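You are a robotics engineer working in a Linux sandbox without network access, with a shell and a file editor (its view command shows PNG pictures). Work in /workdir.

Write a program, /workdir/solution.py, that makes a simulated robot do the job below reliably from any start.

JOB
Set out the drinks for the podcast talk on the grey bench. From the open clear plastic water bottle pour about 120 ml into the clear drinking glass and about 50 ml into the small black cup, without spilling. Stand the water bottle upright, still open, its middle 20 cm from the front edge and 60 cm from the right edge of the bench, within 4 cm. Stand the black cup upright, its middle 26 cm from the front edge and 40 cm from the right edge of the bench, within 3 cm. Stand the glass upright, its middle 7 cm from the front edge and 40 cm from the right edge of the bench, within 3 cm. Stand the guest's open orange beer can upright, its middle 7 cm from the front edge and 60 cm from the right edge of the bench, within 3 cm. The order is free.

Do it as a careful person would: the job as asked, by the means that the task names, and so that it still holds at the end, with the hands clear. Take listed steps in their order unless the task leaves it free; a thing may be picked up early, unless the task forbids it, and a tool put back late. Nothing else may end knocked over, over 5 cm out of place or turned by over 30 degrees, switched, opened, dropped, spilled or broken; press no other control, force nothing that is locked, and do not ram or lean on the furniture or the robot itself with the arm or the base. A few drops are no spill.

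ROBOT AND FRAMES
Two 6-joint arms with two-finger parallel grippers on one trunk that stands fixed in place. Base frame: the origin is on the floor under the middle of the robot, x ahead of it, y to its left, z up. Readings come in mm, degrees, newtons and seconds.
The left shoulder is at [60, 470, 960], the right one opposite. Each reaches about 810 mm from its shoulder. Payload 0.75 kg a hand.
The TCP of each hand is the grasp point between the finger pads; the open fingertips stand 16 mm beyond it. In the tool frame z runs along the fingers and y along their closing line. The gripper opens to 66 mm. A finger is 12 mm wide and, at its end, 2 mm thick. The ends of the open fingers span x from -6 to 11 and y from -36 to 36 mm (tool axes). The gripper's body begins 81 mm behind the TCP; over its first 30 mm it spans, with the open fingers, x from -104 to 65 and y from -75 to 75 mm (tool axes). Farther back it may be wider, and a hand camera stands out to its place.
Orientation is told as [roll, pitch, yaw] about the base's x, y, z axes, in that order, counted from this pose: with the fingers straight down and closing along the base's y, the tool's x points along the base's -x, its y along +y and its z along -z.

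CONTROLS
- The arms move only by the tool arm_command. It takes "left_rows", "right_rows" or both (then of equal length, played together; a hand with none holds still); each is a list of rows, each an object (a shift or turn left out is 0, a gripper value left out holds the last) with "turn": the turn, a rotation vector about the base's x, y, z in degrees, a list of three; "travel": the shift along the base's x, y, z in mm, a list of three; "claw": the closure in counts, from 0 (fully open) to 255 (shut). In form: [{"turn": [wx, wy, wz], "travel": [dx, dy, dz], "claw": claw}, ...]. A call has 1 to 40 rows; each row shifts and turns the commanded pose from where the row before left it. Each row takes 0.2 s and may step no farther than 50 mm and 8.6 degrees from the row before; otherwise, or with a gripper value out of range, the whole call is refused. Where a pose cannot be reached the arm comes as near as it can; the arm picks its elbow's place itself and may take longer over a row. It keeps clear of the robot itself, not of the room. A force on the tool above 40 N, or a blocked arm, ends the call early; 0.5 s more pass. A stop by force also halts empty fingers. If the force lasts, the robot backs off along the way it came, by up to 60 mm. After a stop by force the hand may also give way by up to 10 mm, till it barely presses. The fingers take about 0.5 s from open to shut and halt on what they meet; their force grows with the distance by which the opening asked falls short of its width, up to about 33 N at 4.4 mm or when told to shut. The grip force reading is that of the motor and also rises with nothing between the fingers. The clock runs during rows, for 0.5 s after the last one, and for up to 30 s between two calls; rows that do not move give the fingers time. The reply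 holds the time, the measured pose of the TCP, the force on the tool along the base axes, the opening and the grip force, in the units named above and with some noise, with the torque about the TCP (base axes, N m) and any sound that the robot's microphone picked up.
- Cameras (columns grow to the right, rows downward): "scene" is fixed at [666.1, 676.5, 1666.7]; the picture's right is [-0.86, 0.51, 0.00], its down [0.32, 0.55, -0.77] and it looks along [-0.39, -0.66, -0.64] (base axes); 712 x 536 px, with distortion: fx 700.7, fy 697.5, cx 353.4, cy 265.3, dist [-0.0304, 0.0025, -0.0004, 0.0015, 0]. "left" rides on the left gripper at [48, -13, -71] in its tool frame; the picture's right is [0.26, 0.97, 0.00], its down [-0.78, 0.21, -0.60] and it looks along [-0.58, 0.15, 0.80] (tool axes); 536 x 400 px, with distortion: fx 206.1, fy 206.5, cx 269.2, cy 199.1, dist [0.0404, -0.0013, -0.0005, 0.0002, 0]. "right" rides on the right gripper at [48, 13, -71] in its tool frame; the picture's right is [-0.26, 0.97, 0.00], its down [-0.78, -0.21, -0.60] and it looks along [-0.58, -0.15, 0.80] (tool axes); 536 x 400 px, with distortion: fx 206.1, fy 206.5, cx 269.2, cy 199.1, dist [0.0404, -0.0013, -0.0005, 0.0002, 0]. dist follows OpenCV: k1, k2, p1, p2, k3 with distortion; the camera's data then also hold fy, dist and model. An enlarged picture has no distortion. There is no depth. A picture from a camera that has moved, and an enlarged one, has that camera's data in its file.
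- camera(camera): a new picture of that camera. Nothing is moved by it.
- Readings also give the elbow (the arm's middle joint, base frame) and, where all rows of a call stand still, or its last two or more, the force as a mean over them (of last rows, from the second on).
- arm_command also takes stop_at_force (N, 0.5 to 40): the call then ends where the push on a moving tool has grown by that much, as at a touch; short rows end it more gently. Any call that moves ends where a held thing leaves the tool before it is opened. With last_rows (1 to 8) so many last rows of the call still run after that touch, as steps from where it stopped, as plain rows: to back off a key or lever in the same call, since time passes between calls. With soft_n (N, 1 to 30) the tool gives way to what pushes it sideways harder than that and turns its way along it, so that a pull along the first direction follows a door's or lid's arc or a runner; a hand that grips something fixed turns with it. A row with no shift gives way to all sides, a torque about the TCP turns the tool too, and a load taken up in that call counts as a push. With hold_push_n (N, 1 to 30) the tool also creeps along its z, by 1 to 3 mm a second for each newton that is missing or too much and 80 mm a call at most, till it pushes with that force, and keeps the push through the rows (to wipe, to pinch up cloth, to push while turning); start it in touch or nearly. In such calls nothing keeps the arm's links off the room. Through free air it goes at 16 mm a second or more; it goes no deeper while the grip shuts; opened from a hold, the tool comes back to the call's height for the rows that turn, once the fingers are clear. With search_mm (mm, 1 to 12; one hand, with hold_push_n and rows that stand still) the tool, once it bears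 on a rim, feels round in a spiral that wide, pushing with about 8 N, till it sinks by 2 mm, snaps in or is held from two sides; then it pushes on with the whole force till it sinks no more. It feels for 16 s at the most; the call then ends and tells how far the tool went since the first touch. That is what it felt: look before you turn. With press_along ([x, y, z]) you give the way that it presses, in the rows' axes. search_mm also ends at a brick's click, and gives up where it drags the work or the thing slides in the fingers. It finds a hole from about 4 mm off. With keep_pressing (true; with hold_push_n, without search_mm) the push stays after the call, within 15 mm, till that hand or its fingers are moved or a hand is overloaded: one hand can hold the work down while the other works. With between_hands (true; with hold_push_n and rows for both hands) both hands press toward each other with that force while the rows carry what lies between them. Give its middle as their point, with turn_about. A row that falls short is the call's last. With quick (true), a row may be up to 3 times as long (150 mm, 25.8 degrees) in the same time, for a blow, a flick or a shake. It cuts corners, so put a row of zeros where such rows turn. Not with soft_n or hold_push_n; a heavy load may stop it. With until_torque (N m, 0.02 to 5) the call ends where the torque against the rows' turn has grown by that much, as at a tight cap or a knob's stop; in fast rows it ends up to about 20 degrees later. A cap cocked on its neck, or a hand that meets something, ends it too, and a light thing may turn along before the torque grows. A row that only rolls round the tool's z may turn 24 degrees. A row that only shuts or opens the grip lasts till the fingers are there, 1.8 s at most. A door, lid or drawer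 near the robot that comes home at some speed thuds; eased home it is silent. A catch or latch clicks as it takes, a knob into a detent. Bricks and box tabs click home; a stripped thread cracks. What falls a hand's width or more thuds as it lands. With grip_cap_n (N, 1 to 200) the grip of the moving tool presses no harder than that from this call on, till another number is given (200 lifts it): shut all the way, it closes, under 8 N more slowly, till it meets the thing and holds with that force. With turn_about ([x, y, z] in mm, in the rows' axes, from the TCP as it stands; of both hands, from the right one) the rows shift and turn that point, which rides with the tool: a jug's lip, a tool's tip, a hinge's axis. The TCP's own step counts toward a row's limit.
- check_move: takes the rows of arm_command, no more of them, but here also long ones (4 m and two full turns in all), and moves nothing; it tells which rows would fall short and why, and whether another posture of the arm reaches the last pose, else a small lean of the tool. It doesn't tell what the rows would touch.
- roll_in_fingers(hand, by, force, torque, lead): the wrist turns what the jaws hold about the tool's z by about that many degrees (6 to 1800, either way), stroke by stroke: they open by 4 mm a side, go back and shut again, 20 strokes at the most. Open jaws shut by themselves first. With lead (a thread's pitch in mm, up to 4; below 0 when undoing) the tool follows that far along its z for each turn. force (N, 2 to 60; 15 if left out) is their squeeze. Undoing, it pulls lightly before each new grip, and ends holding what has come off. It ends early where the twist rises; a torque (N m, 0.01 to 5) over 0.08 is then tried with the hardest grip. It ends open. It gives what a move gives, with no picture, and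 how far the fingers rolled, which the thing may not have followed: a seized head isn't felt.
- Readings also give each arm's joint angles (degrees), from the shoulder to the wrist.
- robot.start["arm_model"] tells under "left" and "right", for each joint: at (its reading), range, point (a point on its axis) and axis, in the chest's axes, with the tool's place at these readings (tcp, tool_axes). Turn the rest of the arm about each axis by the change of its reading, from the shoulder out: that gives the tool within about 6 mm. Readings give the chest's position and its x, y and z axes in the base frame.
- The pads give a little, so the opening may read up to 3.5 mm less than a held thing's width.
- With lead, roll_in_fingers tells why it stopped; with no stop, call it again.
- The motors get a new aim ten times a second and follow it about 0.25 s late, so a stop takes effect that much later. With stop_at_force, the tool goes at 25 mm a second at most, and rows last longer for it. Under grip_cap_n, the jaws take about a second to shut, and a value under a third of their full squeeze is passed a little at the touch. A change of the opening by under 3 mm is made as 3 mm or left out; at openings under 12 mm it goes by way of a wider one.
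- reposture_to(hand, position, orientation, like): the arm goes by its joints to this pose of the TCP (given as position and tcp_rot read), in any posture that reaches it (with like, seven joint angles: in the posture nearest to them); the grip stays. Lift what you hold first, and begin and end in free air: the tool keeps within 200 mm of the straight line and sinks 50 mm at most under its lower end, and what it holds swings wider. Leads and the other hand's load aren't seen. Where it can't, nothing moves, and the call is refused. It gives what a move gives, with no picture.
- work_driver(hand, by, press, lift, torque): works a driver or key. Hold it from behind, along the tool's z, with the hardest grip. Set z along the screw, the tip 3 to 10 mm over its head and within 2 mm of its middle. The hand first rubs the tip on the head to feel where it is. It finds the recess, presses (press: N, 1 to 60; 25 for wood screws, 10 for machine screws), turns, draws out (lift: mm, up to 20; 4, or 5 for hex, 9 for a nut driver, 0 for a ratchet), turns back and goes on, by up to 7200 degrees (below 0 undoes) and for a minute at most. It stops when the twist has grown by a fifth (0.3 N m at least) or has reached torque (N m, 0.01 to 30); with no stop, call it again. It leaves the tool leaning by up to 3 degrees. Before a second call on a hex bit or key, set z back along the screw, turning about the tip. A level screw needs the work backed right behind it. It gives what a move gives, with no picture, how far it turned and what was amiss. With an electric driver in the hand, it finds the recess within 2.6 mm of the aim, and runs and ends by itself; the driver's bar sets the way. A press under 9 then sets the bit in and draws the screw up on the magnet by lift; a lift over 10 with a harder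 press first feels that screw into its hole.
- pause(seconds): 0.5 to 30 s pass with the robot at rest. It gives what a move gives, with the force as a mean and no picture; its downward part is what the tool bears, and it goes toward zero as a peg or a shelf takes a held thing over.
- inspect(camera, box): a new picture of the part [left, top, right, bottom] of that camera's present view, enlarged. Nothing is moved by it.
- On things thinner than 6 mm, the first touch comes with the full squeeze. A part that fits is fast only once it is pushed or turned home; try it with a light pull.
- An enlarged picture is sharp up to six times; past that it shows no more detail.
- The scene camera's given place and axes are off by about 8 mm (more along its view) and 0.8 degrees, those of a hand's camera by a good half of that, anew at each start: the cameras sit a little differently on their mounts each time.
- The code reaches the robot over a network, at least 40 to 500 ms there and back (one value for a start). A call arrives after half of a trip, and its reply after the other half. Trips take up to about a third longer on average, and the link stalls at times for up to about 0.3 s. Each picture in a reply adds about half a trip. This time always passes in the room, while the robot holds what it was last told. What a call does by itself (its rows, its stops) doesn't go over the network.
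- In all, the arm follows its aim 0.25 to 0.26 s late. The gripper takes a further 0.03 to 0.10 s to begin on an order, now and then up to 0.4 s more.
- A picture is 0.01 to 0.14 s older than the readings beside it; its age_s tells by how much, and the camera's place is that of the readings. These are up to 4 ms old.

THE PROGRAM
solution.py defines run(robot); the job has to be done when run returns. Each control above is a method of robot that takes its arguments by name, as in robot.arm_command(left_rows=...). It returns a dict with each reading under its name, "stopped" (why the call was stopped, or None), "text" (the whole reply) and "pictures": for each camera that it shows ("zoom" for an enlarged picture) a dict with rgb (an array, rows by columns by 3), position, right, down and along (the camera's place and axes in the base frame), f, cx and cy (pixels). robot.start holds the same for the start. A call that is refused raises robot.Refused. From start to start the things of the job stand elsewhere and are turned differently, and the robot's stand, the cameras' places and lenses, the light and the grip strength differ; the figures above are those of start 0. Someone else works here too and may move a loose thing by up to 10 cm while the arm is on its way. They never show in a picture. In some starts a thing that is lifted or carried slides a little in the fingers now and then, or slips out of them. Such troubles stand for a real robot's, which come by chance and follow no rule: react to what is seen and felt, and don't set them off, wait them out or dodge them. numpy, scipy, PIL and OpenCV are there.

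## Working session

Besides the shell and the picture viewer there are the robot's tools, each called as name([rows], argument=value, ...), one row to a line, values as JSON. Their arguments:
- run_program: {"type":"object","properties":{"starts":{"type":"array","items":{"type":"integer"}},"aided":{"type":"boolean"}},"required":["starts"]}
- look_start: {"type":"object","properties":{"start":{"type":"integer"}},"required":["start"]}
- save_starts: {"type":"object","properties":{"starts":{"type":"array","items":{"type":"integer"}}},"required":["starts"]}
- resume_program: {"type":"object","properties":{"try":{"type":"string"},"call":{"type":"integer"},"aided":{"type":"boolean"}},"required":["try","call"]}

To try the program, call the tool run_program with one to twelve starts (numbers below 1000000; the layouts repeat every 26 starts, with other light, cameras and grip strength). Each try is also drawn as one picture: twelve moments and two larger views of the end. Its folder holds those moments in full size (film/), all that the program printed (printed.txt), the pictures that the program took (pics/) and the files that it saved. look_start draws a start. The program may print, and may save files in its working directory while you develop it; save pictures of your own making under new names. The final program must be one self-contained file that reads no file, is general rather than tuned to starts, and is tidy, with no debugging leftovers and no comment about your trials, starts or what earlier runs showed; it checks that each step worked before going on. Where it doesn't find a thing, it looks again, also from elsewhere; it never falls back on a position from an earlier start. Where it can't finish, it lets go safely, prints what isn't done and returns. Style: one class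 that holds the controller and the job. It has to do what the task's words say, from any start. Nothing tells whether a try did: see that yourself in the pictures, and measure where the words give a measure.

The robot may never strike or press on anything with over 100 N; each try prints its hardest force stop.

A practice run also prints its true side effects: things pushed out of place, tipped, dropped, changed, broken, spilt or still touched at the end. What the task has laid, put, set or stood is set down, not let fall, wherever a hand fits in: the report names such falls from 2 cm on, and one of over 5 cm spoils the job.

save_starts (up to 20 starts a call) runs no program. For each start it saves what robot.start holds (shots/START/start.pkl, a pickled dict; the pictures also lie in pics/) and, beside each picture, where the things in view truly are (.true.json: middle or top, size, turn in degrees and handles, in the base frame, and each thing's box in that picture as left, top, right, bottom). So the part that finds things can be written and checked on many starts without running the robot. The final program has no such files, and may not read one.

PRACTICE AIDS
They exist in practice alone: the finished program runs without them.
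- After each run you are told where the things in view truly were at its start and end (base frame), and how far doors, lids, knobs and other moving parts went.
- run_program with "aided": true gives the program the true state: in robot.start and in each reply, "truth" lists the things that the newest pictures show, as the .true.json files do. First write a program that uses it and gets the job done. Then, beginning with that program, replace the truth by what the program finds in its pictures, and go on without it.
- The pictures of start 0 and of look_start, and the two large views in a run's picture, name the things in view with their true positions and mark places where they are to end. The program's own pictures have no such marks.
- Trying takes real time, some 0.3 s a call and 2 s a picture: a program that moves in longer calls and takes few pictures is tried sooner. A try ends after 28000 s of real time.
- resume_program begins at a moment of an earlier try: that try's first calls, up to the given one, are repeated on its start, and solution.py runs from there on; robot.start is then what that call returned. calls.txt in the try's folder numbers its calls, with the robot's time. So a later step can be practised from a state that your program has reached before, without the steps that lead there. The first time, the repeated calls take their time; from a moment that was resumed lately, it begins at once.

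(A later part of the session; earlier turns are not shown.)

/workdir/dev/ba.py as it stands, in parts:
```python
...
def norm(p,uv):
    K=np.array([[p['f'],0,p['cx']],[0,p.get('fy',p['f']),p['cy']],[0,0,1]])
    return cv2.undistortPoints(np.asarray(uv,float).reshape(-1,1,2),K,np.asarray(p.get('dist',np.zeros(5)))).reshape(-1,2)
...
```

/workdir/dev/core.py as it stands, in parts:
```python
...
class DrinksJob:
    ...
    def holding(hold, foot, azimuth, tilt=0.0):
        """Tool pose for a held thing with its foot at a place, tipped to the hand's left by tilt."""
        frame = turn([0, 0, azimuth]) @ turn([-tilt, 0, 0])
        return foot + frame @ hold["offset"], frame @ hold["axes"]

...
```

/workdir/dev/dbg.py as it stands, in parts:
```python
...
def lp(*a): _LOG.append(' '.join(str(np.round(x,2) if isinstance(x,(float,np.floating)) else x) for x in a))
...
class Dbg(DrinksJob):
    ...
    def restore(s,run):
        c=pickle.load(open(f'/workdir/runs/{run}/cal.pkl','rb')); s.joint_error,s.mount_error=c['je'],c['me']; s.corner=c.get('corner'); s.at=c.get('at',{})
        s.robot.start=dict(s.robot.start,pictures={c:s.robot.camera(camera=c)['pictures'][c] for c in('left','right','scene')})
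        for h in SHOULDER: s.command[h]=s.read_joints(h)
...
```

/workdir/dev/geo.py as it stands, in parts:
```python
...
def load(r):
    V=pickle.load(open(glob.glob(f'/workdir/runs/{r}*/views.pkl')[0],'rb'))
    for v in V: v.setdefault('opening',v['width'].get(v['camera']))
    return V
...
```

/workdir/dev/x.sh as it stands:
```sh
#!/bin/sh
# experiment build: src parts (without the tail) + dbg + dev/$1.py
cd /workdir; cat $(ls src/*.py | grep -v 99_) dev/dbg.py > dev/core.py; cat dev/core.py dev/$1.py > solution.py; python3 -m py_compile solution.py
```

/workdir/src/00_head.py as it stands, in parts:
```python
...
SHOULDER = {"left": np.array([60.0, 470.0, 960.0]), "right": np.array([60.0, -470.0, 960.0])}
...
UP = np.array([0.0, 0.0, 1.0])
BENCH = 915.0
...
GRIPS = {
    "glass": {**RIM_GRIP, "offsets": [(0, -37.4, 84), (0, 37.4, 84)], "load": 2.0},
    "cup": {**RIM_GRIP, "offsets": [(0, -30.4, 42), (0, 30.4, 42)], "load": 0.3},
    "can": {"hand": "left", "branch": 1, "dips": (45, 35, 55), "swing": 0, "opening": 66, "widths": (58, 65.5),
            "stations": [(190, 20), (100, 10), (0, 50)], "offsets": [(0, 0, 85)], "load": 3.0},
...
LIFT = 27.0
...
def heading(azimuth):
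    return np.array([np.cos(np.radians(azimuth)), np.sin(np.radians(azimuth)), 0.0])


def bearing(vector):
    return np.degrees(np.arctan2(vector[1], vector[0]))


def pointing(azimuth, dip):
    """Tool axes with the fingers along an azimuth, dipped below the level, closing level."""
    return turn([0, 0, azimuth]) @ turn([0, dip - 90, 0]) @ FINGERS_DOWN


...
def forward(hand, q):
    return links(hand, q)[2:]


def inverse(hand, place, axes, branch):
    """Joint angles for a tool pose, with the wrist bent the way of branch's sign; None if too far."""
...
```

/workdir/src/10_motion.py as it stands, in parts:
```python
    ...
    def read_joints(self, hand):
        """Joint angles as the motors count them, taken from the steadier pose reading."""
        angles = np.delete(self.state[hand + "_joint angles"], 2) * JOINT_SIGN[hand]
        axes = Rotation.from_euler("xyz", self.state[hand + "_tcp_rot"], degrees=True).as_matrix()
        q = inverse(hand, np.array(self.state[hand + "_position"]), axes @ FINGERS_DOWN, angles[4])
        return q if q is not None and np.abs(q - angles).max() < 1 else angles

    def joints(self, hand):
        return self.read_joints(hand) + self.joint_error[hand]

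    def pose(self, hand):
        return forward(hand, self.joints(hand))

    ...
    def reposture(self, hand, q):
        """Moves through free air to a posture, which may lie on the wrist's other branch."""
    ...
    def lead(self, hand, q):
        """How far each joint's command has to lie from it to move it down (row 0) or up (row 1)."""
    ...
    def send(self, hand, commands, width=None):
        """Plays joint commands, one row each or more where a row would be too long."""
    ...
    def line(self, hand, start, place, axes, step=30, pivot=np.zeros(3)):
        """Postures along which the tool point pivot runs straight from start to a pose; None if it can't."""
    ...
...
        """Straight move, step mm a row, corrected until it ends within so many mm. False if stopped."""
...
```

resume_program(try="021_start30", call=143, aided=true)

```text
start 30: the program ran to its end; ended at 298 s after 38 calls; force stops 10, the hardest at 40 N; side effects: none; picture: runs/023_start30/film.png
truly, at the start (base frame, mm): water bottle middle [622.0, 48.0, 1021.0], turned -151.0 degrees; glass middle [569.0, -159.0, 961.0], turned 9.0 degrees; mixing cup middle [402.0, -166.0, 940.0], turned 85.0 degrees; open beer can middle [408.0, 256.0, 972.0], turned 44.0 degrees; face towel middle [521.0, -426.0, 918.0], its own corners [[366.0, -267.0, 918.0], [363.0, -570.0, 921.0], [667.0, -578.0, 918.0], [669.0, -276.0, 918.0]], 100% lying open; green spray bottle trigger middle [678.0, 524.0, 1105.0], turned to -0.0 degrees (shut 0.0, open 20.0); green spray bottle middle [647.0, 513.0, 1032.0], turned -160.0 degrees; hair dryer middle [667.0, 318.0, 942.0], turned -90.0 degrees
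truly, at the end (base frame, mm): water bottle middle [632.0, 48.0, 1021.0], turned -152.0 degrees; glass middle [374.0, -194.0, 961.0], turned 14.0 degrees; mixing cup middle [553.0, -206.0, 940.0], turned 71.0 degrees; open beer can middle [408.0, 256.0, 972.0], turned 44.0 degrees; lid middle [550.0, 130.0, 921.0], turned -90.0 degrees; UV steriliser door middle [741.0, 15.0, 1046.0], turned to -0.0 degrees (shut 0.0, open 88.0); UV steriliser power key middle [748.0, -105.0, 943.0], slid to -0.0 (shut 0.0, open 2.0); hair dryer switch middle [662.0, 278.0, 968.0], slid to 0.0 (shut 0.0, open 12.0); hair dryer middle [667.0, 318.0, 942.0], turned -90.0 degrees; UV steriliser middle [860.0, 15.0, 1015.0], turned -90.0 degrees; face towel middle [521.0, -426.0, 918.0], its own corners [[366.0, -267.0, 918.0], [363.0, -570.0, 921.0], [667.0, -578.0, 918.0], [669.0, -276.0, 918.0]], 100% lying open
truly, parts that move: green spray bottle trigger turns from 0 (shut) to 20 (open) degrees: -0 at the start, -0 to -0 on the way, -0 at the end; UV steriliser power key slides from 0 (shut) to 2 (open) mm: -0 at the start, -0 to -0 on the way, -0 at the end; UV steriliser door turns from 0 (shut) to 88 (open) degrees: -0 at the start, -0 to -0 on the way, -0 at the end; towel warmer door turns from 0 (shut) to 88 (open) degrees: -0 at the start, -0 to -0 on the way, -0 at the end; stock cabinet top drawer slides from 0 (shut) to 430 (open) mm: 0 at the start, 0 to 0 on the way, 0 at the end; towel warmer power key slides from 0 (shut) to 2 (open) mm: -0 at the start, -0 to -0 on the way, -0 at the end; hair dryer switch slides from 0 (shut) to 12 (open) mm: 0 at the start, 0 to 0 on the way, 0 at the end
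```

```bash
cd /workdir; grep -v -e search runs/023_start30/log.txt | cut -c1-170
```

```text
#4 t238.2 repost l [-53. -21.  85.  -0.  85.   0.] miss [ 0.   0.  -0.1 -0.   0.1  0. ]
#5 t239.4 repost r [ 45. -22.  86.  -0.  85.  -0.] miss [ 0.  0.  0. -0. -0.  0.]
PICK bottle [ 3.  0. 90.] dip 3.0 az 27.26
#6 t240.5 repost l [-53. -22.  85.   0.  85.   0.] miss [ 0.   0.6  0.2  0.2  0.4 -0. ]
#7 t244.0 repost r [ 56.  15.  99.  58. -35. -51.] miss [-0.2  0.3 -0.2  0.2  0.5 -0. ]
#11 t248.6 move r 1 [ 542.9    2.6 1065.2] miss [ 0.8  0.  -4. ] [-0.5  0.1  0.2] q [ 51.  32.  79.  55. -29. -50.] w 65.7 F17
#18 t257.6 move r 6 [ 626.3   47.6 1077. ] miss [-0.1  0.4  0.7] [0.2 0.3 0. ] q [ 48.  54.  36.  99. -21. -98.] w 65.7 F5
#19 t261.5 move r 1 [ 626.3   47.6 1005. ] miss [ 0.4 -0.1 -0.7] [ 0.3  0.  -0.1] q [ 48.  57.  45.  68. -22. -65.] w 65.7 F6
#20 grip r 0 -> 58.1 32.7 [ 626.7   47.5 1003.8]
#21 t265.6 move r 1 [ 626.3   47.6 1031.3] miss [  1.7   2.  -19.3] [-0.8  0.9  0.2] q [ 48.  57.  43.  77. -21. -75.] w 57.8 F22
PICKED True
   truth bottle [624.0, 50.0, 1030.0] tilt 1 yaw -151.0 [922.0, 1137.0]
True
STOPPED 22 stopped in row 3 (right hand): the force on the tool passed its limit at 40 N (the readings are from after the stop); the commanded pose is now the measured on
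#22 t266.9 move r 1 [ 624.3   41.6 1031.3] miss [  3.9   5.3 -24.4] [-1.   1.   0.2] q [ 47.  56.  44.  74. -21. -72.] w 57.8 F19
STOPPED 23 stopped in row 4 (right hand): the force on the tool passed its limit at 40 N (the readings are from after the stop); the commanded pose is now the measured on
#23 t268.6 move r 1 [ 616.9   34.9 1031.3] miss [  9.   11.9 -27.2] [-1.2  0.8 -0. ] q [ 48.  56.  45.  73. -21. -70.] w 57.8 F19
STOPPED 24 stopped in row 4 (right hand): the force on the tool passed its limit at 40 N (the readings are from after the stop); the commanded pose is now the measured on
#24 t270.2 move r 1 [ 605.8   24.8 1031.3] miss [ 19.2  20.5 -26.8] [-1.1  0.8 -0.1] q [ 48.  56.  46.  71. -22. -69.] w 57.8 F14
STOPPED 25 stopped in row 4 (right hand): the force on the tool passed its limit at 40 N (the readings are from after the stop); the commanded pose is now the measured on
#25 t271.7 move r 1 [ 594.7   14.8 1031.3] miss [ 27.8  26.9 -25.6] [-1.1  1.2 -0.4] q [ 48.  54.  48.  70. -22. -68.] w 57.8 F21
STOPPED 26 stopped in row 4 (right hand): the force on the tool passed its limit at 40 N (the readings are from after the stop); the commanded pose is now the measured on
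#26 t273.3 move r 1 [ 579.9    1.3 1031.3] miss [ 38.6  36.8 -24.5] [-0.9  0.9 -0.5] q [ 48.  53.  51.  66. -23. -63.] w 57.8 F22
STOPPED 27 stopped in row 4 (right hand): the force on the tool passed its limit at 40 N (the readings are from after the stop); the commanded pose is now the measured on
#27 t274.9 move r 1 [ 557.7  -18.9 1031.3] miss [ 55.5  52.4 -26.8] [-0.3  0.3 -0.3] q [ 48.  51.  56.  59. -24. -56.] w 57.8 F24
STOPPED 28 stopped in row 4 (right hand): the force on the tool passed its limit at 40 N (the readings are from after the stop); the commanded pose is now the measured on
#28 t276.5 move r 1 [ 579.9    1.3 1031.3] miss [ 31.4  28.9 -26.9] [-0.5  0.4 -0.5] q [ 48.  50.  57.  58. -25. -55.] w 57.8 F16
STOPPED 29 stopped in row 4 (right hand): the force on the tool passed its limit at 40 N (the readings are from after the stop); the commanded pose is now the measured on
#29 t278.1 move r 1 [ 594.7   14.8 1031.3] miss [ 14.5  12.9 -25.9] [-0.3 -0.1 -0.4] q [ 48.  49.  59.  56. -25. -52.] w 57.8 F23
#30 t279.9 move r 1 [ 609.5   28.2 1031.3] miss [ 5.7  4.1 -1.4] [-0.2 -0.4 -0.5] q [ 48.  50.  54.  64. -23. -62.] w 57.8 F29
#31 t281.6 move r 1 [ 631.7   48.4 1031.3] miss [ 2.2  1.1 20.4] [ 0.8 -1.4 -0.4] q [ 47.  57.  36.  86. -20. -85.] w 57.8 F21
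STOPPED 32 stopped in row 4 (right hand): the force on the tool passed its limit at 40 N (the readings are from after the stop); the commanded pose is now the measured on
#32 t283.2 move r 1 [ 557.7  -18.9 1031.3] miss [75.8 66.4 -0.4] [-0.4 -0.3 -0.7] q [ 47.  57.  39.  82. -21. -81.] w 57.8 F17
#33 t284.9 move r 1 [ 633.9   46.9 1016.3] miss [ 1.4 -1.1 17.7] [ 1.2 -1.4  0.1] q [ 47.  57.  40.  76. -21. -74.] w 57.8 F12
#34 t288.0 move r 1 [ 633.9   46.9 1001.3] miss [-1.4 -1.4 19.9] [ 1.1 -1.3 -0.2] q [ 47.  57.  42.  71. -22. -68.] w 57.8 F3
#35 grip r 66 -> 66.1 0.0 [ 632.1   45.9 1020.7]
#36 t293.5 move r 1 [ 632.1   45.9 1092.7] miss [-1.8 -0.9 20.7] [ 1.3 -1.5  0.2] q [  47.   55.   30.  102.  -21. -103.] w 66.1 F4
#37 t296.1 move r 1 [ 542.5    1.5 1078.1] miss [-2.7 -2.2 33.3] [ 1.9 -2.  -0.3] q [ 52.  29.  78.  57. -31. -53.] w 66.1 F21
#38 t297.8 move r 1 [ 461.9  -38.4 1115.2] miss [-3.3 -2.5 24.7] [ 1.4 -1.8  0.2] q [ 57.  12.  98.  58. -36. -53.] w 66.1 F16
PUT bottle [631.3  45.5 915. ]
   truth bottle [632.0, 48.0, 1021.0] tilt 0 yaw -152.0 [915.0, 1128.0]
```

```bash
cd /workdir; cat > dev/e15.py <<'E'
def body(d):
    d.restore('023_start30'); h='right'; d.at['bottle']=b=np.array([629,47,BENCH]); d.load[h]=3.
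    d.command[h]=d.read_joints(h); d.reposture(h,d.joints(h))
    d.hold=hold={**GRIPS['bottle'],'name':'bottle','offset':np.array([3,0,89.]),'axes':pointing(0,3)}; az=bearing(b-SHOULDER[h])-15; u=heading(az+15)
    d.move(h,*d.holding(hold,b+UP*LIFT,az),step=5,within=3)
    def rep(t): F=np.array(d.state['right_wrist_force']); lp(t,d.joints(h),'F',F,np.linalg.norm(F),d.pose(h)[0],'lag',d.command[h]-d.read_joints(h))
    def stairs(q1,hold_rows,one=True):
        q0=d.joints(h); n=int(abs(q1[2]-q0[2])/2.4)+1; C=[]; S=d.line(h,q0,*forward(h,q1),step=2); Q3=[q[2] for q in S]
        P=[q0]+[S[min(np.searchsorted(Q3,x),len(S)-1)] for x in np.linspace(q0[2],q1[2],n+1)[1:]]
        for a,c in zip(P,P[1:]):
            m=a.copy(); m[1]=c[1]; m[[0,3,4,5]]=((a+c)/2)[[0,3,4,5]]
            for q,k in((m,0),(c,1)):
                L=d.lead(h,q); l=L.mean(0); l[1:3]=L[k,1:3]; C+=[q-d.joint_error[h]+l]*hold_rows
                if not one: r=d.send(h,C); C=[]; rep(f'  phase{k} {r}')
        if one: r=d.send(h,C); rep(f'stairs {r}')
    IK=lambda k:inverse(h,*d.holding(hold,b+u*k+UP*LIFT,az),-1)
    stairs(IK(-8),2,False); stairs(IK(-30),2); stairs(IK(-55),1); stairs(IK(-110),2)
    for a,c in((-140,None),(-110,-135),(-85,-105),(-65,-85),(-50,-70),(-38,-55)):
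        d.move(h,*forward(h,IK(a)),step=20); rep('out')
        if c: d.move(h,*forward(h,IK(c)),step=20); rep('in')
E
sh dev/x.sh e15
```

```text
(no output)
```

resume_program(try="023_start30", call=163, aided=true)

```text
start 30: the program ran to its end; ended at 301 s after 25 calls; force stops 12, the hardest at 40 N; side effects: water bottle is still touched; picture: runs/024_start30/film.png
truly, at the start (base frame, mm): water bottle middle [622.0, 48.0, 1021.0], turned -151.0 degrees; glass middle [569.0, -159.0, 961.0], turned 9.0 degrees; mixing cup middle [402.0, -166.0, 940.0], turned 85.0 degrees; open beer can middle [408.0, 256.0, 972.0], turned 44.0 degrees; face towel middle [521.0, -426.0, 918.0], its own corners [[366.0, -267.0, 918.0], [363.0, -570.0, 921.0], [667.0, -578.0, 918.0], [669.0, -276.0, 918.0]], 100% lying open; green spray bottle trigger middle [678.0, 524.0, 1105.0], turned to -0.0 degrees (shut 0.0, open 20.0); green spray bottle middle [647.0, 513.0, 1032.0], turned -160.0 degrees; hair dryer middle [667.0, 318.0, 942.0], turned -90.0 degrees
truly, at the end (base frame, mm): water bottle middle [593.0, 18.0, 1035.0], turned -151.0 degrees; glass middle [374.0, -194.0, 961.0], turned 14.0 degrees; mixing cup middle [553.0, -206.0, 940.0], turned 71.0 degrees; open beer can middle [408.0, 256.0, 972.0], turned 44.0 degrees; UV steriliser door middle [741.0, 15.0, 1046.0], turned to -0.0 degrees (shut 0.0, open 88.0); lid middle [550.0, 130.0, 921.0], turned -90.0 degrees; UV steriliser power key middle [748.0, -105.0, 943.0], slid to -0.0 (shut 0.0, open 2.0); hair dryer switch middle [662.0, 278.0, 968.0], slid to 0.0 (shut 0.0, open 12.0); UV steriliser middle [860.0, 15.0, 1015.0], turned -90.0 degrees; hair dryer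 middle [667.0, 318.0, 942.0], turned -90.0 degrees; stock cabinet top drawer middle [541.0, -295.0, 765.0], slid to 0.0 (shut 0.0, open 430.0); hair dryer cord middle [925.0, 263.0, 933.0]; towel warmer door middle [742.0, -395.0, 1062.0], turned to -0.0 degrees (shut 0.0, open 88.0)
truly, parts that move: green spray bottle trigger turns from 0 (shut) to 20 (open) degrees: -0 at the start, -0 to -0 on the way, -0 at the end; UV steriliser door turns from 0 (shut) to 88 (open) degrees: -0 at the start, -0 to -0 on the way, -0 at the end; UV steriliser power key slides from 0 (shut) to 2 (open) mm: -0 at the start, -0 to -0 on the way, -0 at the end; hair dryer switch slides from 0 (shut) to 12 (open) mm: 0 at the start, 0 to 0 on the way, 0 at the end; stock cabinet top drawer slides from 0 (shut) to 430 (open) mm: 0 at the start, 0 to 0 on the way, 0 at the end; towel warmer door turns from 0 (shut) to 88 (open) degrees: -0 at the start, -0 to -0 on the way, -0 at the end
```

```bash
cd /workdir; sed -n '160,166p' runs/023_start30/calls.txt;  grep -v -e search runs/024_start30/log.txt | grep -v 'move r' | cut -c1-190
```

```text
160 256.5 s arm_command
161 257.6 s arm_command
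162 261.5 s arm_command
163 263.3 s arm_command
164 265.6 s arm_command
165 266.9 s arm_command
166 268.6 s arm_command
#4 t266.2 repost r [ 48.  57.  45.  68. -22. -65.] miss [-0.   0.   0.1 -0.6  0.1  0.5]
  phase0 True [ 47.2  56.9  39.8  78.1 -20.2 -75.6] F [ 15.6  15.  -19.9] 29.4 [ 632.8   48.4 1031.6] lag [ 0.1 -5.4 -1.5  0.9 -0.5 -1.6]
  phase1 True [ 47.2  56.7  41.9  79.1 -20.7 -76.8] F [ 2.2  1.6 -1.2] 2.97 [ 631.7   45.9 1015.3] lag [ 0.1 -1.5  0.3 -1.5 -0.2  1. ]
  phase0 True [ 47.2  56.8  40.8  77.6 -20.6 -75.5] F [ 12.4  11.7 -21.4] 27.36 [ 632.3   47.3 1024.6] lag [ 0.1 -6.6 -0.2 -1.3 -0.3  1. ]
STOPPED 9 stopped in row 2 (right hand): the force on the tool passed its limit at 40 N (the readings are from after the stop); the commanded pose is now the measured one
  phase1 False [ 47.2  56.7  42.1  75.5 -20.5 -73.1] F [-10.3  -9.8   1.9] 14.34 [ 631.3   47.  1018.2] lag [0. 0. 0. 0. 0. 0.]
STOPPED 10 stopped in row 3 (right hand): the force on the tool passed its limit at 40 N (the readings are from after the stop); the commanded pose is now the measured one
  phase0 False [ 47.3  56.7  40.8  77.6 -21.  -75.8] F [-0.7  0.8  1.3] 1.68 [ 631.6   47.3 1027.1] lag [0. 0. 0. 0. 0. 0.]
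  phase1 True [ 47.3  55.8  45.3  74.  -20.9 -72.1] F [ 19.9  19.8 -13.6] 31.19 [ 627.5   44.3 1004.8] lag [ 0.  -2.5 -0.  -0.1 -0.2  0. ]
STOPPED 12 stopped in row 5 (right hand): the force on the tool passed its limit at 40 N (the readings are from after the stop); the commanded pose is now the measured one
stairs False [ 47.2  55.8  44.3  72.8 -20.9 -70.6] F [-8.1 -7.3  1.8] 11.05 [ 629.    45.  1014.9] lag [0. 0. 0. 0. 0. 0.]
STOPPED 13 stopped in row 4 (right hand): the force on the tool passed its limit at 40 N (the readings are from after the stop); the commanded pose is now the measured one
stairs False [ 47.3  55.7  44.5  70.1 -21.5 -67.8] F [-13.2 -10.4   0.6] 16.82 [ 628.9   44.6 1017.5] lag [0. 0. 0. 0. 0. 0.]
STOPPED 14 stopped in row 11 (right hand): the force on the tool passed its limit at 40 N (the readings are from after the stop); the commanded pose is now the measured one
stairs False [ 47.3  55.8  43.2  70.1 -21.8 -67.7] F [-13.2 -11.    0. ] 17.18 [ 630.1   44.9 1028.5] lag [0. 0. 0. 0. 0. 0.]
STOPPED 15 stopped in row 3 (right hand): the force on the tool passed its limit at 40 N (the readings are from after the stop); the commanded pose is now the measured one
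out [ 47.4  55.1  48.   65.  -23.1 -61.9] F [-18.2 -15.3   1.8] 23.84 [ 625.9   40.5 1005.4] lag [0. 0. 0. 0. 0. 0.]
STOPPED 16 stopped in row 4 (right hand): the force on the tool passed its limit at 40 N (the readings are from after the stop); the commanded pose is now the measured one
out [ 47.4  51.4  55.6  56.3 -25.  -52.4] F [-18.7 -15.7  -0.2] 24.42 [ 616.    31.3 1004.8] lag [0. 0. 0. 0. 0. 0.]
STOPPED 17 stopped in row 4 (right hand): the force on the tool passed its limit at 40 N (the readings are from after the stop); the commanded pose is now the measured one
in [ 47.6  47.5  63.   51.5 -27.2 -46.8] F [-18.3 -15.9   0.6] 24.25 [ 604.    20.3 1004.5] lag [0. 0. 0. 0. 0. 0.]
STOPPED 18 stopped in row 4 (right hand): the force on the tool passed its limit at 40 N (the readings are from after the stop); the commanded pose is now the measured one
out [ 47.8  45.4  67.1  49.3 -28.6 -44.4] F [-17.3 -16.1  -0.4] 23.64 [ 596.4   13.6 1004.4] lag [0. 0. 0. 0. 0. 0.]
STOPPED 19 stopped in row 5 (right hand): the force on the tool passed its limit at 40 N (the readings are from after the stop); the commanded pose is now the measured one
in [ 48.4  40.6  74.9  45.5 -31.7 -40.4] F [-15.1 -13.9  -1.8] 20.6 [ 578.4    0.9 1013.2] lag [0. 0. 0. 0. 0. 0.]
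out [ 47.6  39.1  69.6  51.  -27.1 -46.8] F [  0.    1.4 -11.5] 11.58 [ 588.6    4.2 1055.9] lag [ 0.1 -3.2  0.7 -0.6 -0.4  0.8]
in [ 48.1  35.8  77.   46.8 -30.2 -41.9] F [18.3 18.7 -8.5] 27.51 [ 573.    -8.5 1048.5] lag [ 0.3 -3.2  1.7 -1.5 -0.8  1.6]
out [ 47.6  42.7  64.8  54.1 -25.7 -50.5] F [-16.9 -15.5  -0.6] 22.94 [ 597.3   15.  1043.9] lag [ 0.1 -0.2  0.3 -0.4 -0.2  0.5]
STOPPED 23 stopped in row 2 (right hand): the force on the tool passed its limit at 40 N (the readings are from after the stop); the commanded pose is now the measured one
in [ 47.9  41.7  71.4  49.5 -27.7 -44.9] F [-13.9 -10.5  -1.5] 17.48 [ 586.4    6.4 1012.1] lag [0. 0. 0. 0. 0. 0.]
out [ 47.7  44.8  60.6  58.1 -24.4 -54.6] F [-17.9 -15.3  -0.5] 23.55 [ 603.2   22.5 1045.4] lag [ 0.   0.5 -0.1 -0.5 -0.   0.5]
STOPPED 25 stopped in row 2 (right hand): the force on the tool passed its limit at 40 N (the readings are from after the stop); the commanded pose is now the measured one
in [ 47.8  44.6  65.2  54.3 -25.6 -50.2] F [-13.9 -12.1  -2.2] 18.56 [ 597.3   17.3 1016.6] lag [0. 0. 0. 0. 0. 0.]
```

```bash
cd /workdir && ls && ls src dev && wc -l src/* && cat src/00_head.py
```

```text
__pycache__
dev
pics
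runs
shots
solution.py
src
start0
dev:
b.sh
ba.py
cal2.py
core.py
dbg.py
e1.py
e10.py
e11.py
e12.py
e13.py
e14.py
e15.py
e2.py
e3.py
e4.py
e5.py
e6.py
e7.py
e8.py
e9.py
geo.py
lib.py
ls.py
m.png
m0.png
m1.png
m2.png
m3.png
m4.png
mont.py
pba.py
pba1.py
pba2.py
ring.py
sp.py
sv.py
t.py
tc.py
tf.py
tf2.py
tf3.py
tp.py
truth.py
up.py
vis.py
x.sh

src:
00_head.py
10_motion.py
20_cam.py
30_calib.py
40_find.py
50_plan.py
60_carry.py
  172 src/00_head.py
  105 src/10_motion.py
   80 src/20_cam.py
  113 src/30_calib.py
  159 src/40_find.py
  161 src/50_plan.py
   90 src/60_carry.py
  880 total
"""Sets out the drinks on the bench: pours water into a glass and a cup and stands
glass, cup, bottle and can on their places.

Lengths are in mm, angles in degrees, volumes in ml, all in the robot's base frame.
"""
import heapq
import itertools

import cv2
import numpy as np
from scipy.spatial.transform import Rotation

# The arms: link lengths, joint ranges, and the signs that turn readings into model angles.
SHOULDER = {"left": np.array([60.0, 470.0, 960.0]), "right": np.array([60.0, -470.0, 960.0])}
UPPER_ARM, FOREARM, HAND, ELBOW_KINK = 305.9, 300.0, 199.7, 11.25
JOINT_RANGE = np.array([[-175, 175], [-104, 70], [2, 178], [-175, 175], [-105, 126], [-175, 175.0]])
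JOINT_SIGN = {"right": np.ones(6), "left": np.array([-1, 1, 1, -1, 1, -1.0])}
FINGERS_DOWN = np.diag([-1.0, 1.0, -1.0])
WRIST_TO_TOOL = np.array([[0, 0, 1.0], [0, 1, 0], [-1, 0, 0]])
CAMERA_PLACE = {"left": np.array([48, -13, -71.0]), "right": np.array([48, 13, -71.0])}
CAMERA_AXES = {hand: np.array([[-0.2588 * s, 0.9659, 0.0], [-0.7799, -0.209 * s, -0.59],
                               [-0.57, -0.1527 * s, 0.8074]]).T for hand, s in (("left", -1), ("right", 1))}
FINGERTIPS = np.array([[8.0, -33.0, 15.0], [8.0, 33.0, 15.0]])
# The hand in its tool frame. A finger's y counts outward from its pad; balls are (x, y, z, radius).
FINGER_CORNERS = np.array([[-4, 0, 16], [9, 0, 16], [-13, 0, -62], [-13, 30, -62], [14, 25, -20], [16, 42, -60.0]])
FINGER_BALLS = np.array([[3, 1, 10, 6], [2, 5, -10, 10], [0, 11, -30, 17], [-12, 14, -55, 16], [12, 14, -55, 16.0]])
HAND_BALLS = np.array([[x, y, -96, 20] for x in (-10, 10) for y in (-58, -29, 0, 29, 58)]
                      + [[50, -10, -78, 17], [50, 10, -78, 17], [-55, 0, -120, 22], [-85, 0, -115, 30],
                         [0, 0, -135, 36], [0, 0, -170, 36], [0, 0, -200, 38.0]])
UP = np.array([0.0, 0.0, 1.0])
BENCH = 915.0
# Boxes that the arms keep out of, from the bench's front right corner: the bench itself,
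# the wall beside it, and the strips along its back where the appliances and tools stand.
KEEP_OUT = np.array([[[0, -999, -999], [999, 2500, 6]], [[-999, -999, -999], [999, -10, 999]],
                     [[405, 0, 0], [999, 2500, 330]], [[270, 820, 0], [999, 2500, 85]],
                     [[305, 1060, 0], [999, 2500, 250]]], float)

# The job: each thing's distance from the front and from the right edge, and the leeway; the drinks.
GOALS = {"glass": (70, 400, 30), "cup": (260, 400, 30), "bottle": (200, 600, 40), "can": (70, 600, 30)}
DRINKS = {"glass": 120.0, "cup": 50.0}

# The things. rims: circles that show, as (radius, height, degrees to either side of the near point);
# wall: two (radius, height) of the outline; paint: (colour, radius, lowest, highest, degrees).
THINGS = {
    "glass": {"radius": 38.7, "height": 92, "sure": 0.3, "rims": [(37.4, 92, 180), (37.4, 92, 174), (32.5, 12.5, 180)],
              "wall": [(35.2, 5), (38.6, 88)], "paint": []},
    "cup": {"radius": 31.5, "height": 50, "sure": 0.55, "rims": [(30.4, 50, 180), (29, 0.5, 75)],
            "wall": [(29.2, 4), (31.3, 46)], "paint": [("dark", 30, 10, 42, 55)]},
    "can": {"radius": 32.7, "height": 115, "sure": 0.35, "rims": [(26.3, 115, 180), (32.7, 98.5, 70)],
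            "wall": [(32.7, 15), (32.7, 95)], "paint": [("orange", 32.7, 50, 92, 55)]},
    "bottle": {"radius": 32.2, "height": 213, "sure": 0.25, "rims": [(15.6, 199.3, 120), (32.2, 61.5, 70), (32.2, 111.5, 70)],
               "wall": [(32.2, 65), (32.2, 108)],
               "paint": [("yellow", 15, 199.3, 199.3, 100), ("green", 32.2, 63.5, 63.5, 55)]}}

# How the things are held. Glass and cup are pinched by the rim, since the jaws don't span them.
# offsets: the TCP from the foot (ahead, left, up); swing: the liked azimuth off the arm's plane;
# stations: the far look, the near look and the point over the thing, as (back along the fingers, up).
RIM_GRIP = {"hand": "right", "branch": 1, "dips": (60, 50, 72, 40), "swing": 0, "opening": 30, "widths": (1.5, 12),
            "stations": [(190, 20), (75, 15), (0, 32)]}
GRIPS = {
    "glass": {**RIM_GRIP, "offsets": [(0, -37.4, 84), (0, 37.4, 84)], "load": 2.0},
    "cup": {**RIM_GRIP, "offsets": [(0, -30.4, 42), (0, 30.4, 42)], "load": 0.3},
    "can": {"hand": "left", "branch": 1, "dips": (45, 35, 55), "swing": 0, "opening": 66, "widths": (58, 65.5),
            "stations": [(190, 20), (100, 10), (0, 50)], "offsets": [(0, 0, 85)], "load": 3.0},
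    "bottle": {"hand": "right", "branch": -1, "dips": (15, 8, 3), "swing": -15, "opening": 66, "widths": (50, 64.5),
               "stations": [(190, 90), (100, 55), (0, 72)], "offsets": [(3, 0, 90)], "load": 3.0}}
LIFT = 27.0

# Postures from which the hand cameras look the bench over; they turn every wrist joint both ways.
SURVEY = {
    "right": [(22, -38, 112, -22, 95, 80), (12, -26, 100, -14, 90, 112), (5, -45, 128, 36, 62, -49),
              (18, -20, 91, 8, 72, -106), (21, 15, 42, 17, 105, -66), (16, -26, 108, 40, 41, 56),
              (30, -22, 105, -42, 50, 110), (53, 1, 67, -5, 89, 58), (45, 5, 62, -25, 75, -45)],
    "left": [(-15, -21, 95, -31, 91, -15), (-32, -38, 118, -18, 55, 22), (-36, -13, 85, -1, 69, 94),
             (-42, 15, 45, -10, 100, 40), (-25, -19, 103, -45, 38, -49), (-50, -30, 115, 45, 42, -110),
             (-57, 10, 55, -1, 85, -38), (-50, 5, 62, 25, 75, 45)]}
REST = np.array([0.0, -22.0, 85.0, 0.0, 85.0, 0.0])


def turn(vector):
    """Rotation matrix of a rotation vector in degrees."""
    return cv2.Rodrigues(np.radians(np.asarray(vector, float)))[0]


def turn_vector(matrix):
    return Rotation.from_matrix(matrix).as_rotvec(degrees=True)


def unit(vector):
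    return vector / np.linalg.norm(vector, axis=-1, keepdims=True)


def heading(azimuth):
    return np.array([np.cos(np.radians(azimuth)), np.sin(np.radians(azimuth)), 0.0])


def bearing(vector):
    return np.degrees(np.arctan2(vector[1], vector[0]))


def pointing(azimuth, dip):
    """Tool axes with the fingers along an azimuth, dipped below the level, closing level."""
    return turn([0, 0, azimuth]) @ turn([0, dip - 90, 0]) @ FINGERS_DOWN


def links(hand, q):
    """Elbow, wrist, TCP and tool axes of an arm at the joint angles q."""
    waist = turn([0, 0, q[0]])
    elbow = SHOULDER[hand] + waist @ turn([0, q[1] + ELBOW_KINK, 0])[:, 2] * UPPER_ARM
    forearm = waist @ turn([0, q[1] + q[2] - 90, 0])
    wrist = elbow + forearm[:, 0] * FOREARM
    axes = forearm @ turn([q[3], 0, 0]) @ turn([0, q[4], 0]) @ turn([q[5], 0, 0]) @ WRIST_TO_TOOL
    return elbow, wrist, wrist + axes[:, 2] * HAND, axes


def forward(hand, q):
    return links(hand, q)[2:]


def inverse(hand, place, axes, branch):
    """Joint angles for a tool pose, with the wrist bent the way of branch's sign; None if too far."""
    wrist = place - axes[:, 2] * HAND - SHOULDER[hand]
    cosine = (wrist @ wrist - UPPER_ARM ** 2 - FOREARM ** 2) / (2 * UPPER_ARM * FOREARM)
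    if abs(cosine) > 1:
        return None
    bend = np.arccos(cosine)
    rise = (np.arctan2(wrist[2], np.hypot(*wrist[:2]))
            + np.arctan2(FOREARM * np.sin(bend), UPPER_ARM + FOREARM * cosine))
    q = [bearing(wrist), 90 - np.degrees(rise) - ELBOW_KINK, np.degrees(bend) + ELBOW_KINK]
    rest = (turn([0, 0, q[0]]) @ turn([0, q[1] + q[2] - 90, 0])).T @ axes @ WRIST_TO_TOOL.T
    sign = 1 if branch >= 0 else -1
    return np.r_[q, np.degrees([np.arctan2(sign * rest[1, 0], -sign * rest[2, 0]),
                                sign * np.arccos(np.clip(rest[0, 0], -1, 1)),
                                np.arctan2(sign * rest[0, 1], sign * rest[0, 2])])]


def joint_room(q):
    """Degrees left before a joint reaches its limit or the wrist is straight."""
    if q is None:
        return -np.inf
    return min((q - JOINT_RANGE[:, 0]).min(), (JOINT_RANGE[:, 1] - q).min(), abs(q[4]) - 5)


def project(view, points):
    """Pixels of base-frame points in a view; points behind the camera land far outside."""
    local = (np.asarray(points, float) - view["place"]) @ view["axes"]
    plane = np.where(local[..., 2:] > 5, local[..., :2] / np.maximum(local[..., 2:], 5), 9.0)
    return view["centre"] + plane * view["focal"]


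def sight(view, pixels):
    """Base-frame unit rays through pixels of a view."""
    plane = (np.asarray(pixels, float) - view["centre"]) / view["focal"]
    return unit(np.concatenate([plane, np.ones_like(plane[..., :1])], -1)) @ view["axes"].T


class DrinksJob:
    """The controller of both arms and the cameras, and the job itself."""

    def __init__(self, robot):
        self.robot = robot
        self.state = robot.start
        self.joint_error = {hand: np.zeros(6) for hand in SHOULDER}
        self.mount_error = {camera: np.zeros(6) for camera in ("left", "right", "scene")}
        self.command = {hand: None for hand in SHOULDER}
        self.friction = {hand: np.zeros((2, 6)) for hand in SHOULDER}
        self.load = {hand: 0.0 for hand in SHOULDER}
        self.touching = False
        self.corner = None
        self.at = {}
        self.hold = None
```

```bash
cd /workdir && cat src/10_motion.py src/20_cam.py
```

```text
    # ------------------------------------------------------------------ motion

    def read_joints(self, hand):
        """Joint angles as the motors count them, taken from the steadier pose reading."""
        angles = np.delete(self.state[hand + "_joint angles"], 2) * JOINT_SIGN[hand]
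        axes = Rotation.from_euler("xyz", self.state[hand + "_tcp_rot"], degrees=True).as_matrix()
        q = inverse(hand, np.array(self.state[hand + "_position"]), axes @ FINGERS_DOWN, angles[4])
        return q if q is not None and np.abs(q - angles).max() < 1 else angles

    def joints(self, hand):
        return self.read_joints(hand) + self.joint_error[hand]

    def pose(self, hand):
        return forward(hand, self.joints(hand))

    def opening(self, hand):
        return self.state[hand + "_gripper_width"]

    def reposture(self, hand, q):
        """Moves through free air to a posture, which may lie on the wrist's other branch."""
        q = q - self.joint_error[hand]
        place, axes = forward(hand, q)
        self.state = self.robot.reposture_to(
            hand=hand, position=place.tolist(), like=np.insert(q * JOINT_SIGN[hand], 2, 0).tolist(),
            orientation=Rotation.from_matrix(axes @ FINGERS_DOWN).as_euler("xyz", degrees=True).tolist())
        self.command[hand] = q

    def lead(self, hand, q):
        """How far each joint's command has to lie from it to move it down (row 0) or up (row 1)."""
        height = forward(hand, q)[0][2]
        lever = np.array([forward(hand, q + step)[0][2] - height for step in np.eye(6) * 0.0573])
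        bare = np.array([[-0.2, -0.75 - 2.8 * abs(lever[1]), -0.5 - 1.1 * abs(lever[2]), -0.2, -0.3, -0.2],
                         [0.2, 0.0, 0.1, 0.4, 0.2, 0.3]])
        weight = self.load[hand] * lever * [0, 0.3, 0.3, 1.5, 1.5, 1.5]
        return bare + weight + 0.4 * np.abs(weight) * [[-1], [1]] + self.friction[hand]

    def send(self, hand, commands, width=None):
        """Plays joint commands, one row each or more where a row would be too long."""
        rows = []
        place, axes = forward(hand, self.command[hand])
        for q in commands:
            next_place, next_axes = forward(hand, q)
            travel, twist = next_place - place, turn_vector(next_axes @ axes.T)
            count = int(max(np.linalg.norm(travel) / 49, np.linalg.norm(twist) / 8.5)) + 1
            row = {"travel": (travel / count).tolist(), "turn": (twist / count).tolist()}
            rows += [row if width is None else {**row, "claw": round(255 * (1 - width / 66))}] * count
            place, axes = next_place, next_axes
        self.command[hand] = commands[-1]
        for first in range(0, len(rows), 40):
            self.state = self.robot.arm_command(**{hand + "_rows": rows[first:first + 40]})
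            if self.state["stopped"] or "out of reach" in self.state["text"]:
                self.command[hand] = self.read_joints(hand)
                return False
        return True

    def follow(self, hand, postures, width=None):
        """Runs through postures, leading each joint by its sag and friction. False if stopped."""
        start = self.joints(hand)
        anchor, way, commands = start, np.zeros(6, int), []
        for q in postures:
            moving = np.abs(q - anchor) > [0.03, 0.12, 0.12, 0.15, 0.12, 0.1]
            way = np.where(moving, np.sign(q - anchor), way).astype(int)
            anchor = np.where(moving, q, anchor)
            down, up = self.lead(hand, q)
            lead = np.where(way > 0, up, np.where(way < 0, down, (up + down) / 2))
            commands.append(q - self.joint_error[hand] + lead)
        if not self.send(hand, commands, width):
            return False
        miss = np.clip(postures[-1] - self.joints(hand), -1, 1)
        for joint in np.flatnonzero(way * (not self.touching)):
            self.friction[hand][int(way[joint] > 0), joint] += 0.6 * miss[joint]
        self.friction[hand] = np.clip(self.friction[hand], -1, 1)
        return True

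    def line(self, hand, start, place, axes, step=30, pivot=np.zeros(3)):
        """Postures along which the tool point pivot runs straight from start to a pose; None if it can't."""
        first_place, first_axes = forward(hand, start)
        twist = turn_vector(axes @ first_axes.T)
        count = int(max(np.linalg.norm(place - first_place) / step, np.linalg.norm(twist) / (2 + step / 8))) + 1
        begin, end = first_place + first_axes @ pivot, place + axes @ pivot
        postures = []
        for share in np.arange(1, count + 1) / count:
            between = turn(twist * share) @ first_axes
            q = inverse(hand, begin + (end - begin) * share - between @ pivot, between, start[4])
            if joint_room(q) < 2 or np.abs(q - (postures or [start])[-1]).max() > 60:
                return None
            postures.append(q)
        return postures

    def move(self, hand, place, axes, step=30, within=None, pivot=np.zeros(3), width=None):
        """Straight move, step mm a row, corrected until it ends within so many mm. False if stopped."""
        for _ in range(1 if within is None else 6):
            postures = self.line(hand, self.joints(hand), place, axes, step, pivot)
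            if postures is None:
                raise RuntimeError(f"the {hand} arm can't reach {np.round(place)}")
            if not self.follow(hand, postures, width):
                return False
            if within is None or np.linalg.norm((self.pose(hand)[0] - place) * [1, 1, 0.4]) < within:
                break
        return True

    def grip(self, hand, width):
        """Sets the opening; 0 shuts with the whole force."""
        self.send(hand, [self.command[hand]] * 3, width)

    # ----------------------------------------------------------------- cameras

    def photograph(self, camera, box=None):
        """A new view of a camera, or of a box in it; free of distortion, with its true pose."""
        if box is None:
            picture = self.robot.camera(camera=camera)["pictures"][camera]
        else:
            picture = self.robot.inspect(camera=camera, box=[int(v) for v in box])["pictures"]["zoom"]
        focal = np.array([picture["f"], picture.get("fy", picture["f"])])
        image = np.ascontiguousarray(picture["rgb"])
        if "dist" in picture:
            lens = np.array([[focal[0], 0, picture["cx"]], [0, focal[1], picture["cy"]], [0, 0, 1]])
            maps = cv2.initUndistortRectifyMap(lens, np.asarray(picture["dist"]), None, lens,
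                                               image.shape[1::-1], cv2.CV_32FC1)
            image = cv2.remap(image, *maps, cv2.INTER_CUBIC, borderMode=cv2.BORDER_REPLICATE)
        axes = Rotation.from_matrix(np.stack([picture[k] for k in ("right", "down", "along")], 1)).as_matrix()
        view = {"camera": camera, "image": image, "focal": focal,
                "centre": np.array([picture["cx"], picture["cy"]]),
                "read": (np.asarray(picture["position"], float), axes)}
        if camera != "scene":
            view.update(joints=self.read_joints(camera), opening=self.opening(camera))
        self.correct(view)
        return view

    def correct(self, view):
        """Puts a view's camera where the joint and mount errors found so far say it truly was."""
        camera, (place, axes) = view["camera"], view["read"]
        mount = self.mount_error[camera]
        if camera == "scene":
            view["place"], view["axes"] = place + mount[:3], turn(mount[3:]) @ axes
            return
        read_place, read_axes = forward(camera, view["joints"])
        true_place, true_axes = forward(camera, view["joints"] + self.joint_error[camera])
        view["place"] = true_place + true_axes @ (read_axes.T @ (place - read_place) + mount[:3])
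        view["axes"] = true_axes @ turn(mount[3:]) @ read_axes.T @ axes

    def enlarge(self, camera, point, radius):
        """An enlarged view of a ball round a point."""
        picture = self.robot.start["pictures"][camera]
        size = np.array(picture["rgb"].shape[1::-1])
        view = {"focal": picture["f"], "centre": np.array([picture["cx"], picture["cy"]])}
        if camera == "scene":
            view.update(place=picture["position"], axes=np.stack([picture[k] for k in ("right", "down", "along")], 1))
        else:
            tcp, tool = self.pose(camera)
            view.update(place=tcp + tool @ (CAMERA_PLACE[camera] + self.mount_error[camera][:3]),
                        axes=tool @ CAMERA_AXES[camera])
        ray = (point - view["place"]) @ view["axes"]
        half = size * np.clip(radius * view["focal"] * np.linalg.norm(ray) / ray[2] ** 2 / size[1], 1 / 12, 0.5)
        middle = np.clip(project(view, point), half, size - half)
        return self.photograph(camera, np.round(np.r_[middle - half, middle + half]))

    def looking(self, hand, eye, target, roll=0.0, above=10.0):
        """Tool pose that has the hand's camera at eye and target so many degrees off the fingers' side."""
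        ray = unit(np.asarray(target, float) - eye)
        axes = pointing(bearing(ray), np.degrees(np.arcsin(-ray[2])) + 35.2 - above)
        seen = axes @ CAMERA_AXES[hand] @ [0, -np.sin(np.radians(above)), np.cos(np.radians(above))]
        axes = turn(ray * roll) @ Rotation.align_vectors([ray], [seen])[0].as_matrix() @ axes
        return eye - axes @ CAMERA_PLACE[hand], axes

    def unhidden(self, view, margin=1.5):
        """Mask of the pixels that the picture's border and the camera's own fingers leave free."""
        mask = np.zeros(view["image"].shape[:2], np.uint8)
        mask[6:-6, 6:-6] = 1
        hand = view["camera"]
        if hand != "scene":
            tcp, tool = forward(hand, view["joints"] + self.joint_error[hand])
            for side in (-1, 1):
                corners = (FINGER_CORNERS + [0, view["opening"] / 2, 0]) * [1, side, 1]
                corners = corners[:, None] + margin * np.array([[1, 1, 0], [1, -1, 0], [-1, 1, 0], [-1, -1, 0]])
                outline = project(view, tcp + corners.reshape(-1, 3) @ tool.T).astype(np.int32)
                cv2.fillConvexPoly(mask, cv2.convexHull(outline), 0)
        return mask

    @staticmethod
    def brightness(view):
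        """A view's brightness, evened out between dim and bright light."""
        grey = view["image"].astype(np.float32).mean(2) + 2
        return np.clip(255 * (grey / np.percentile(grey, 98)) ** 0.6, 0, 255).astype(np.float32)
```

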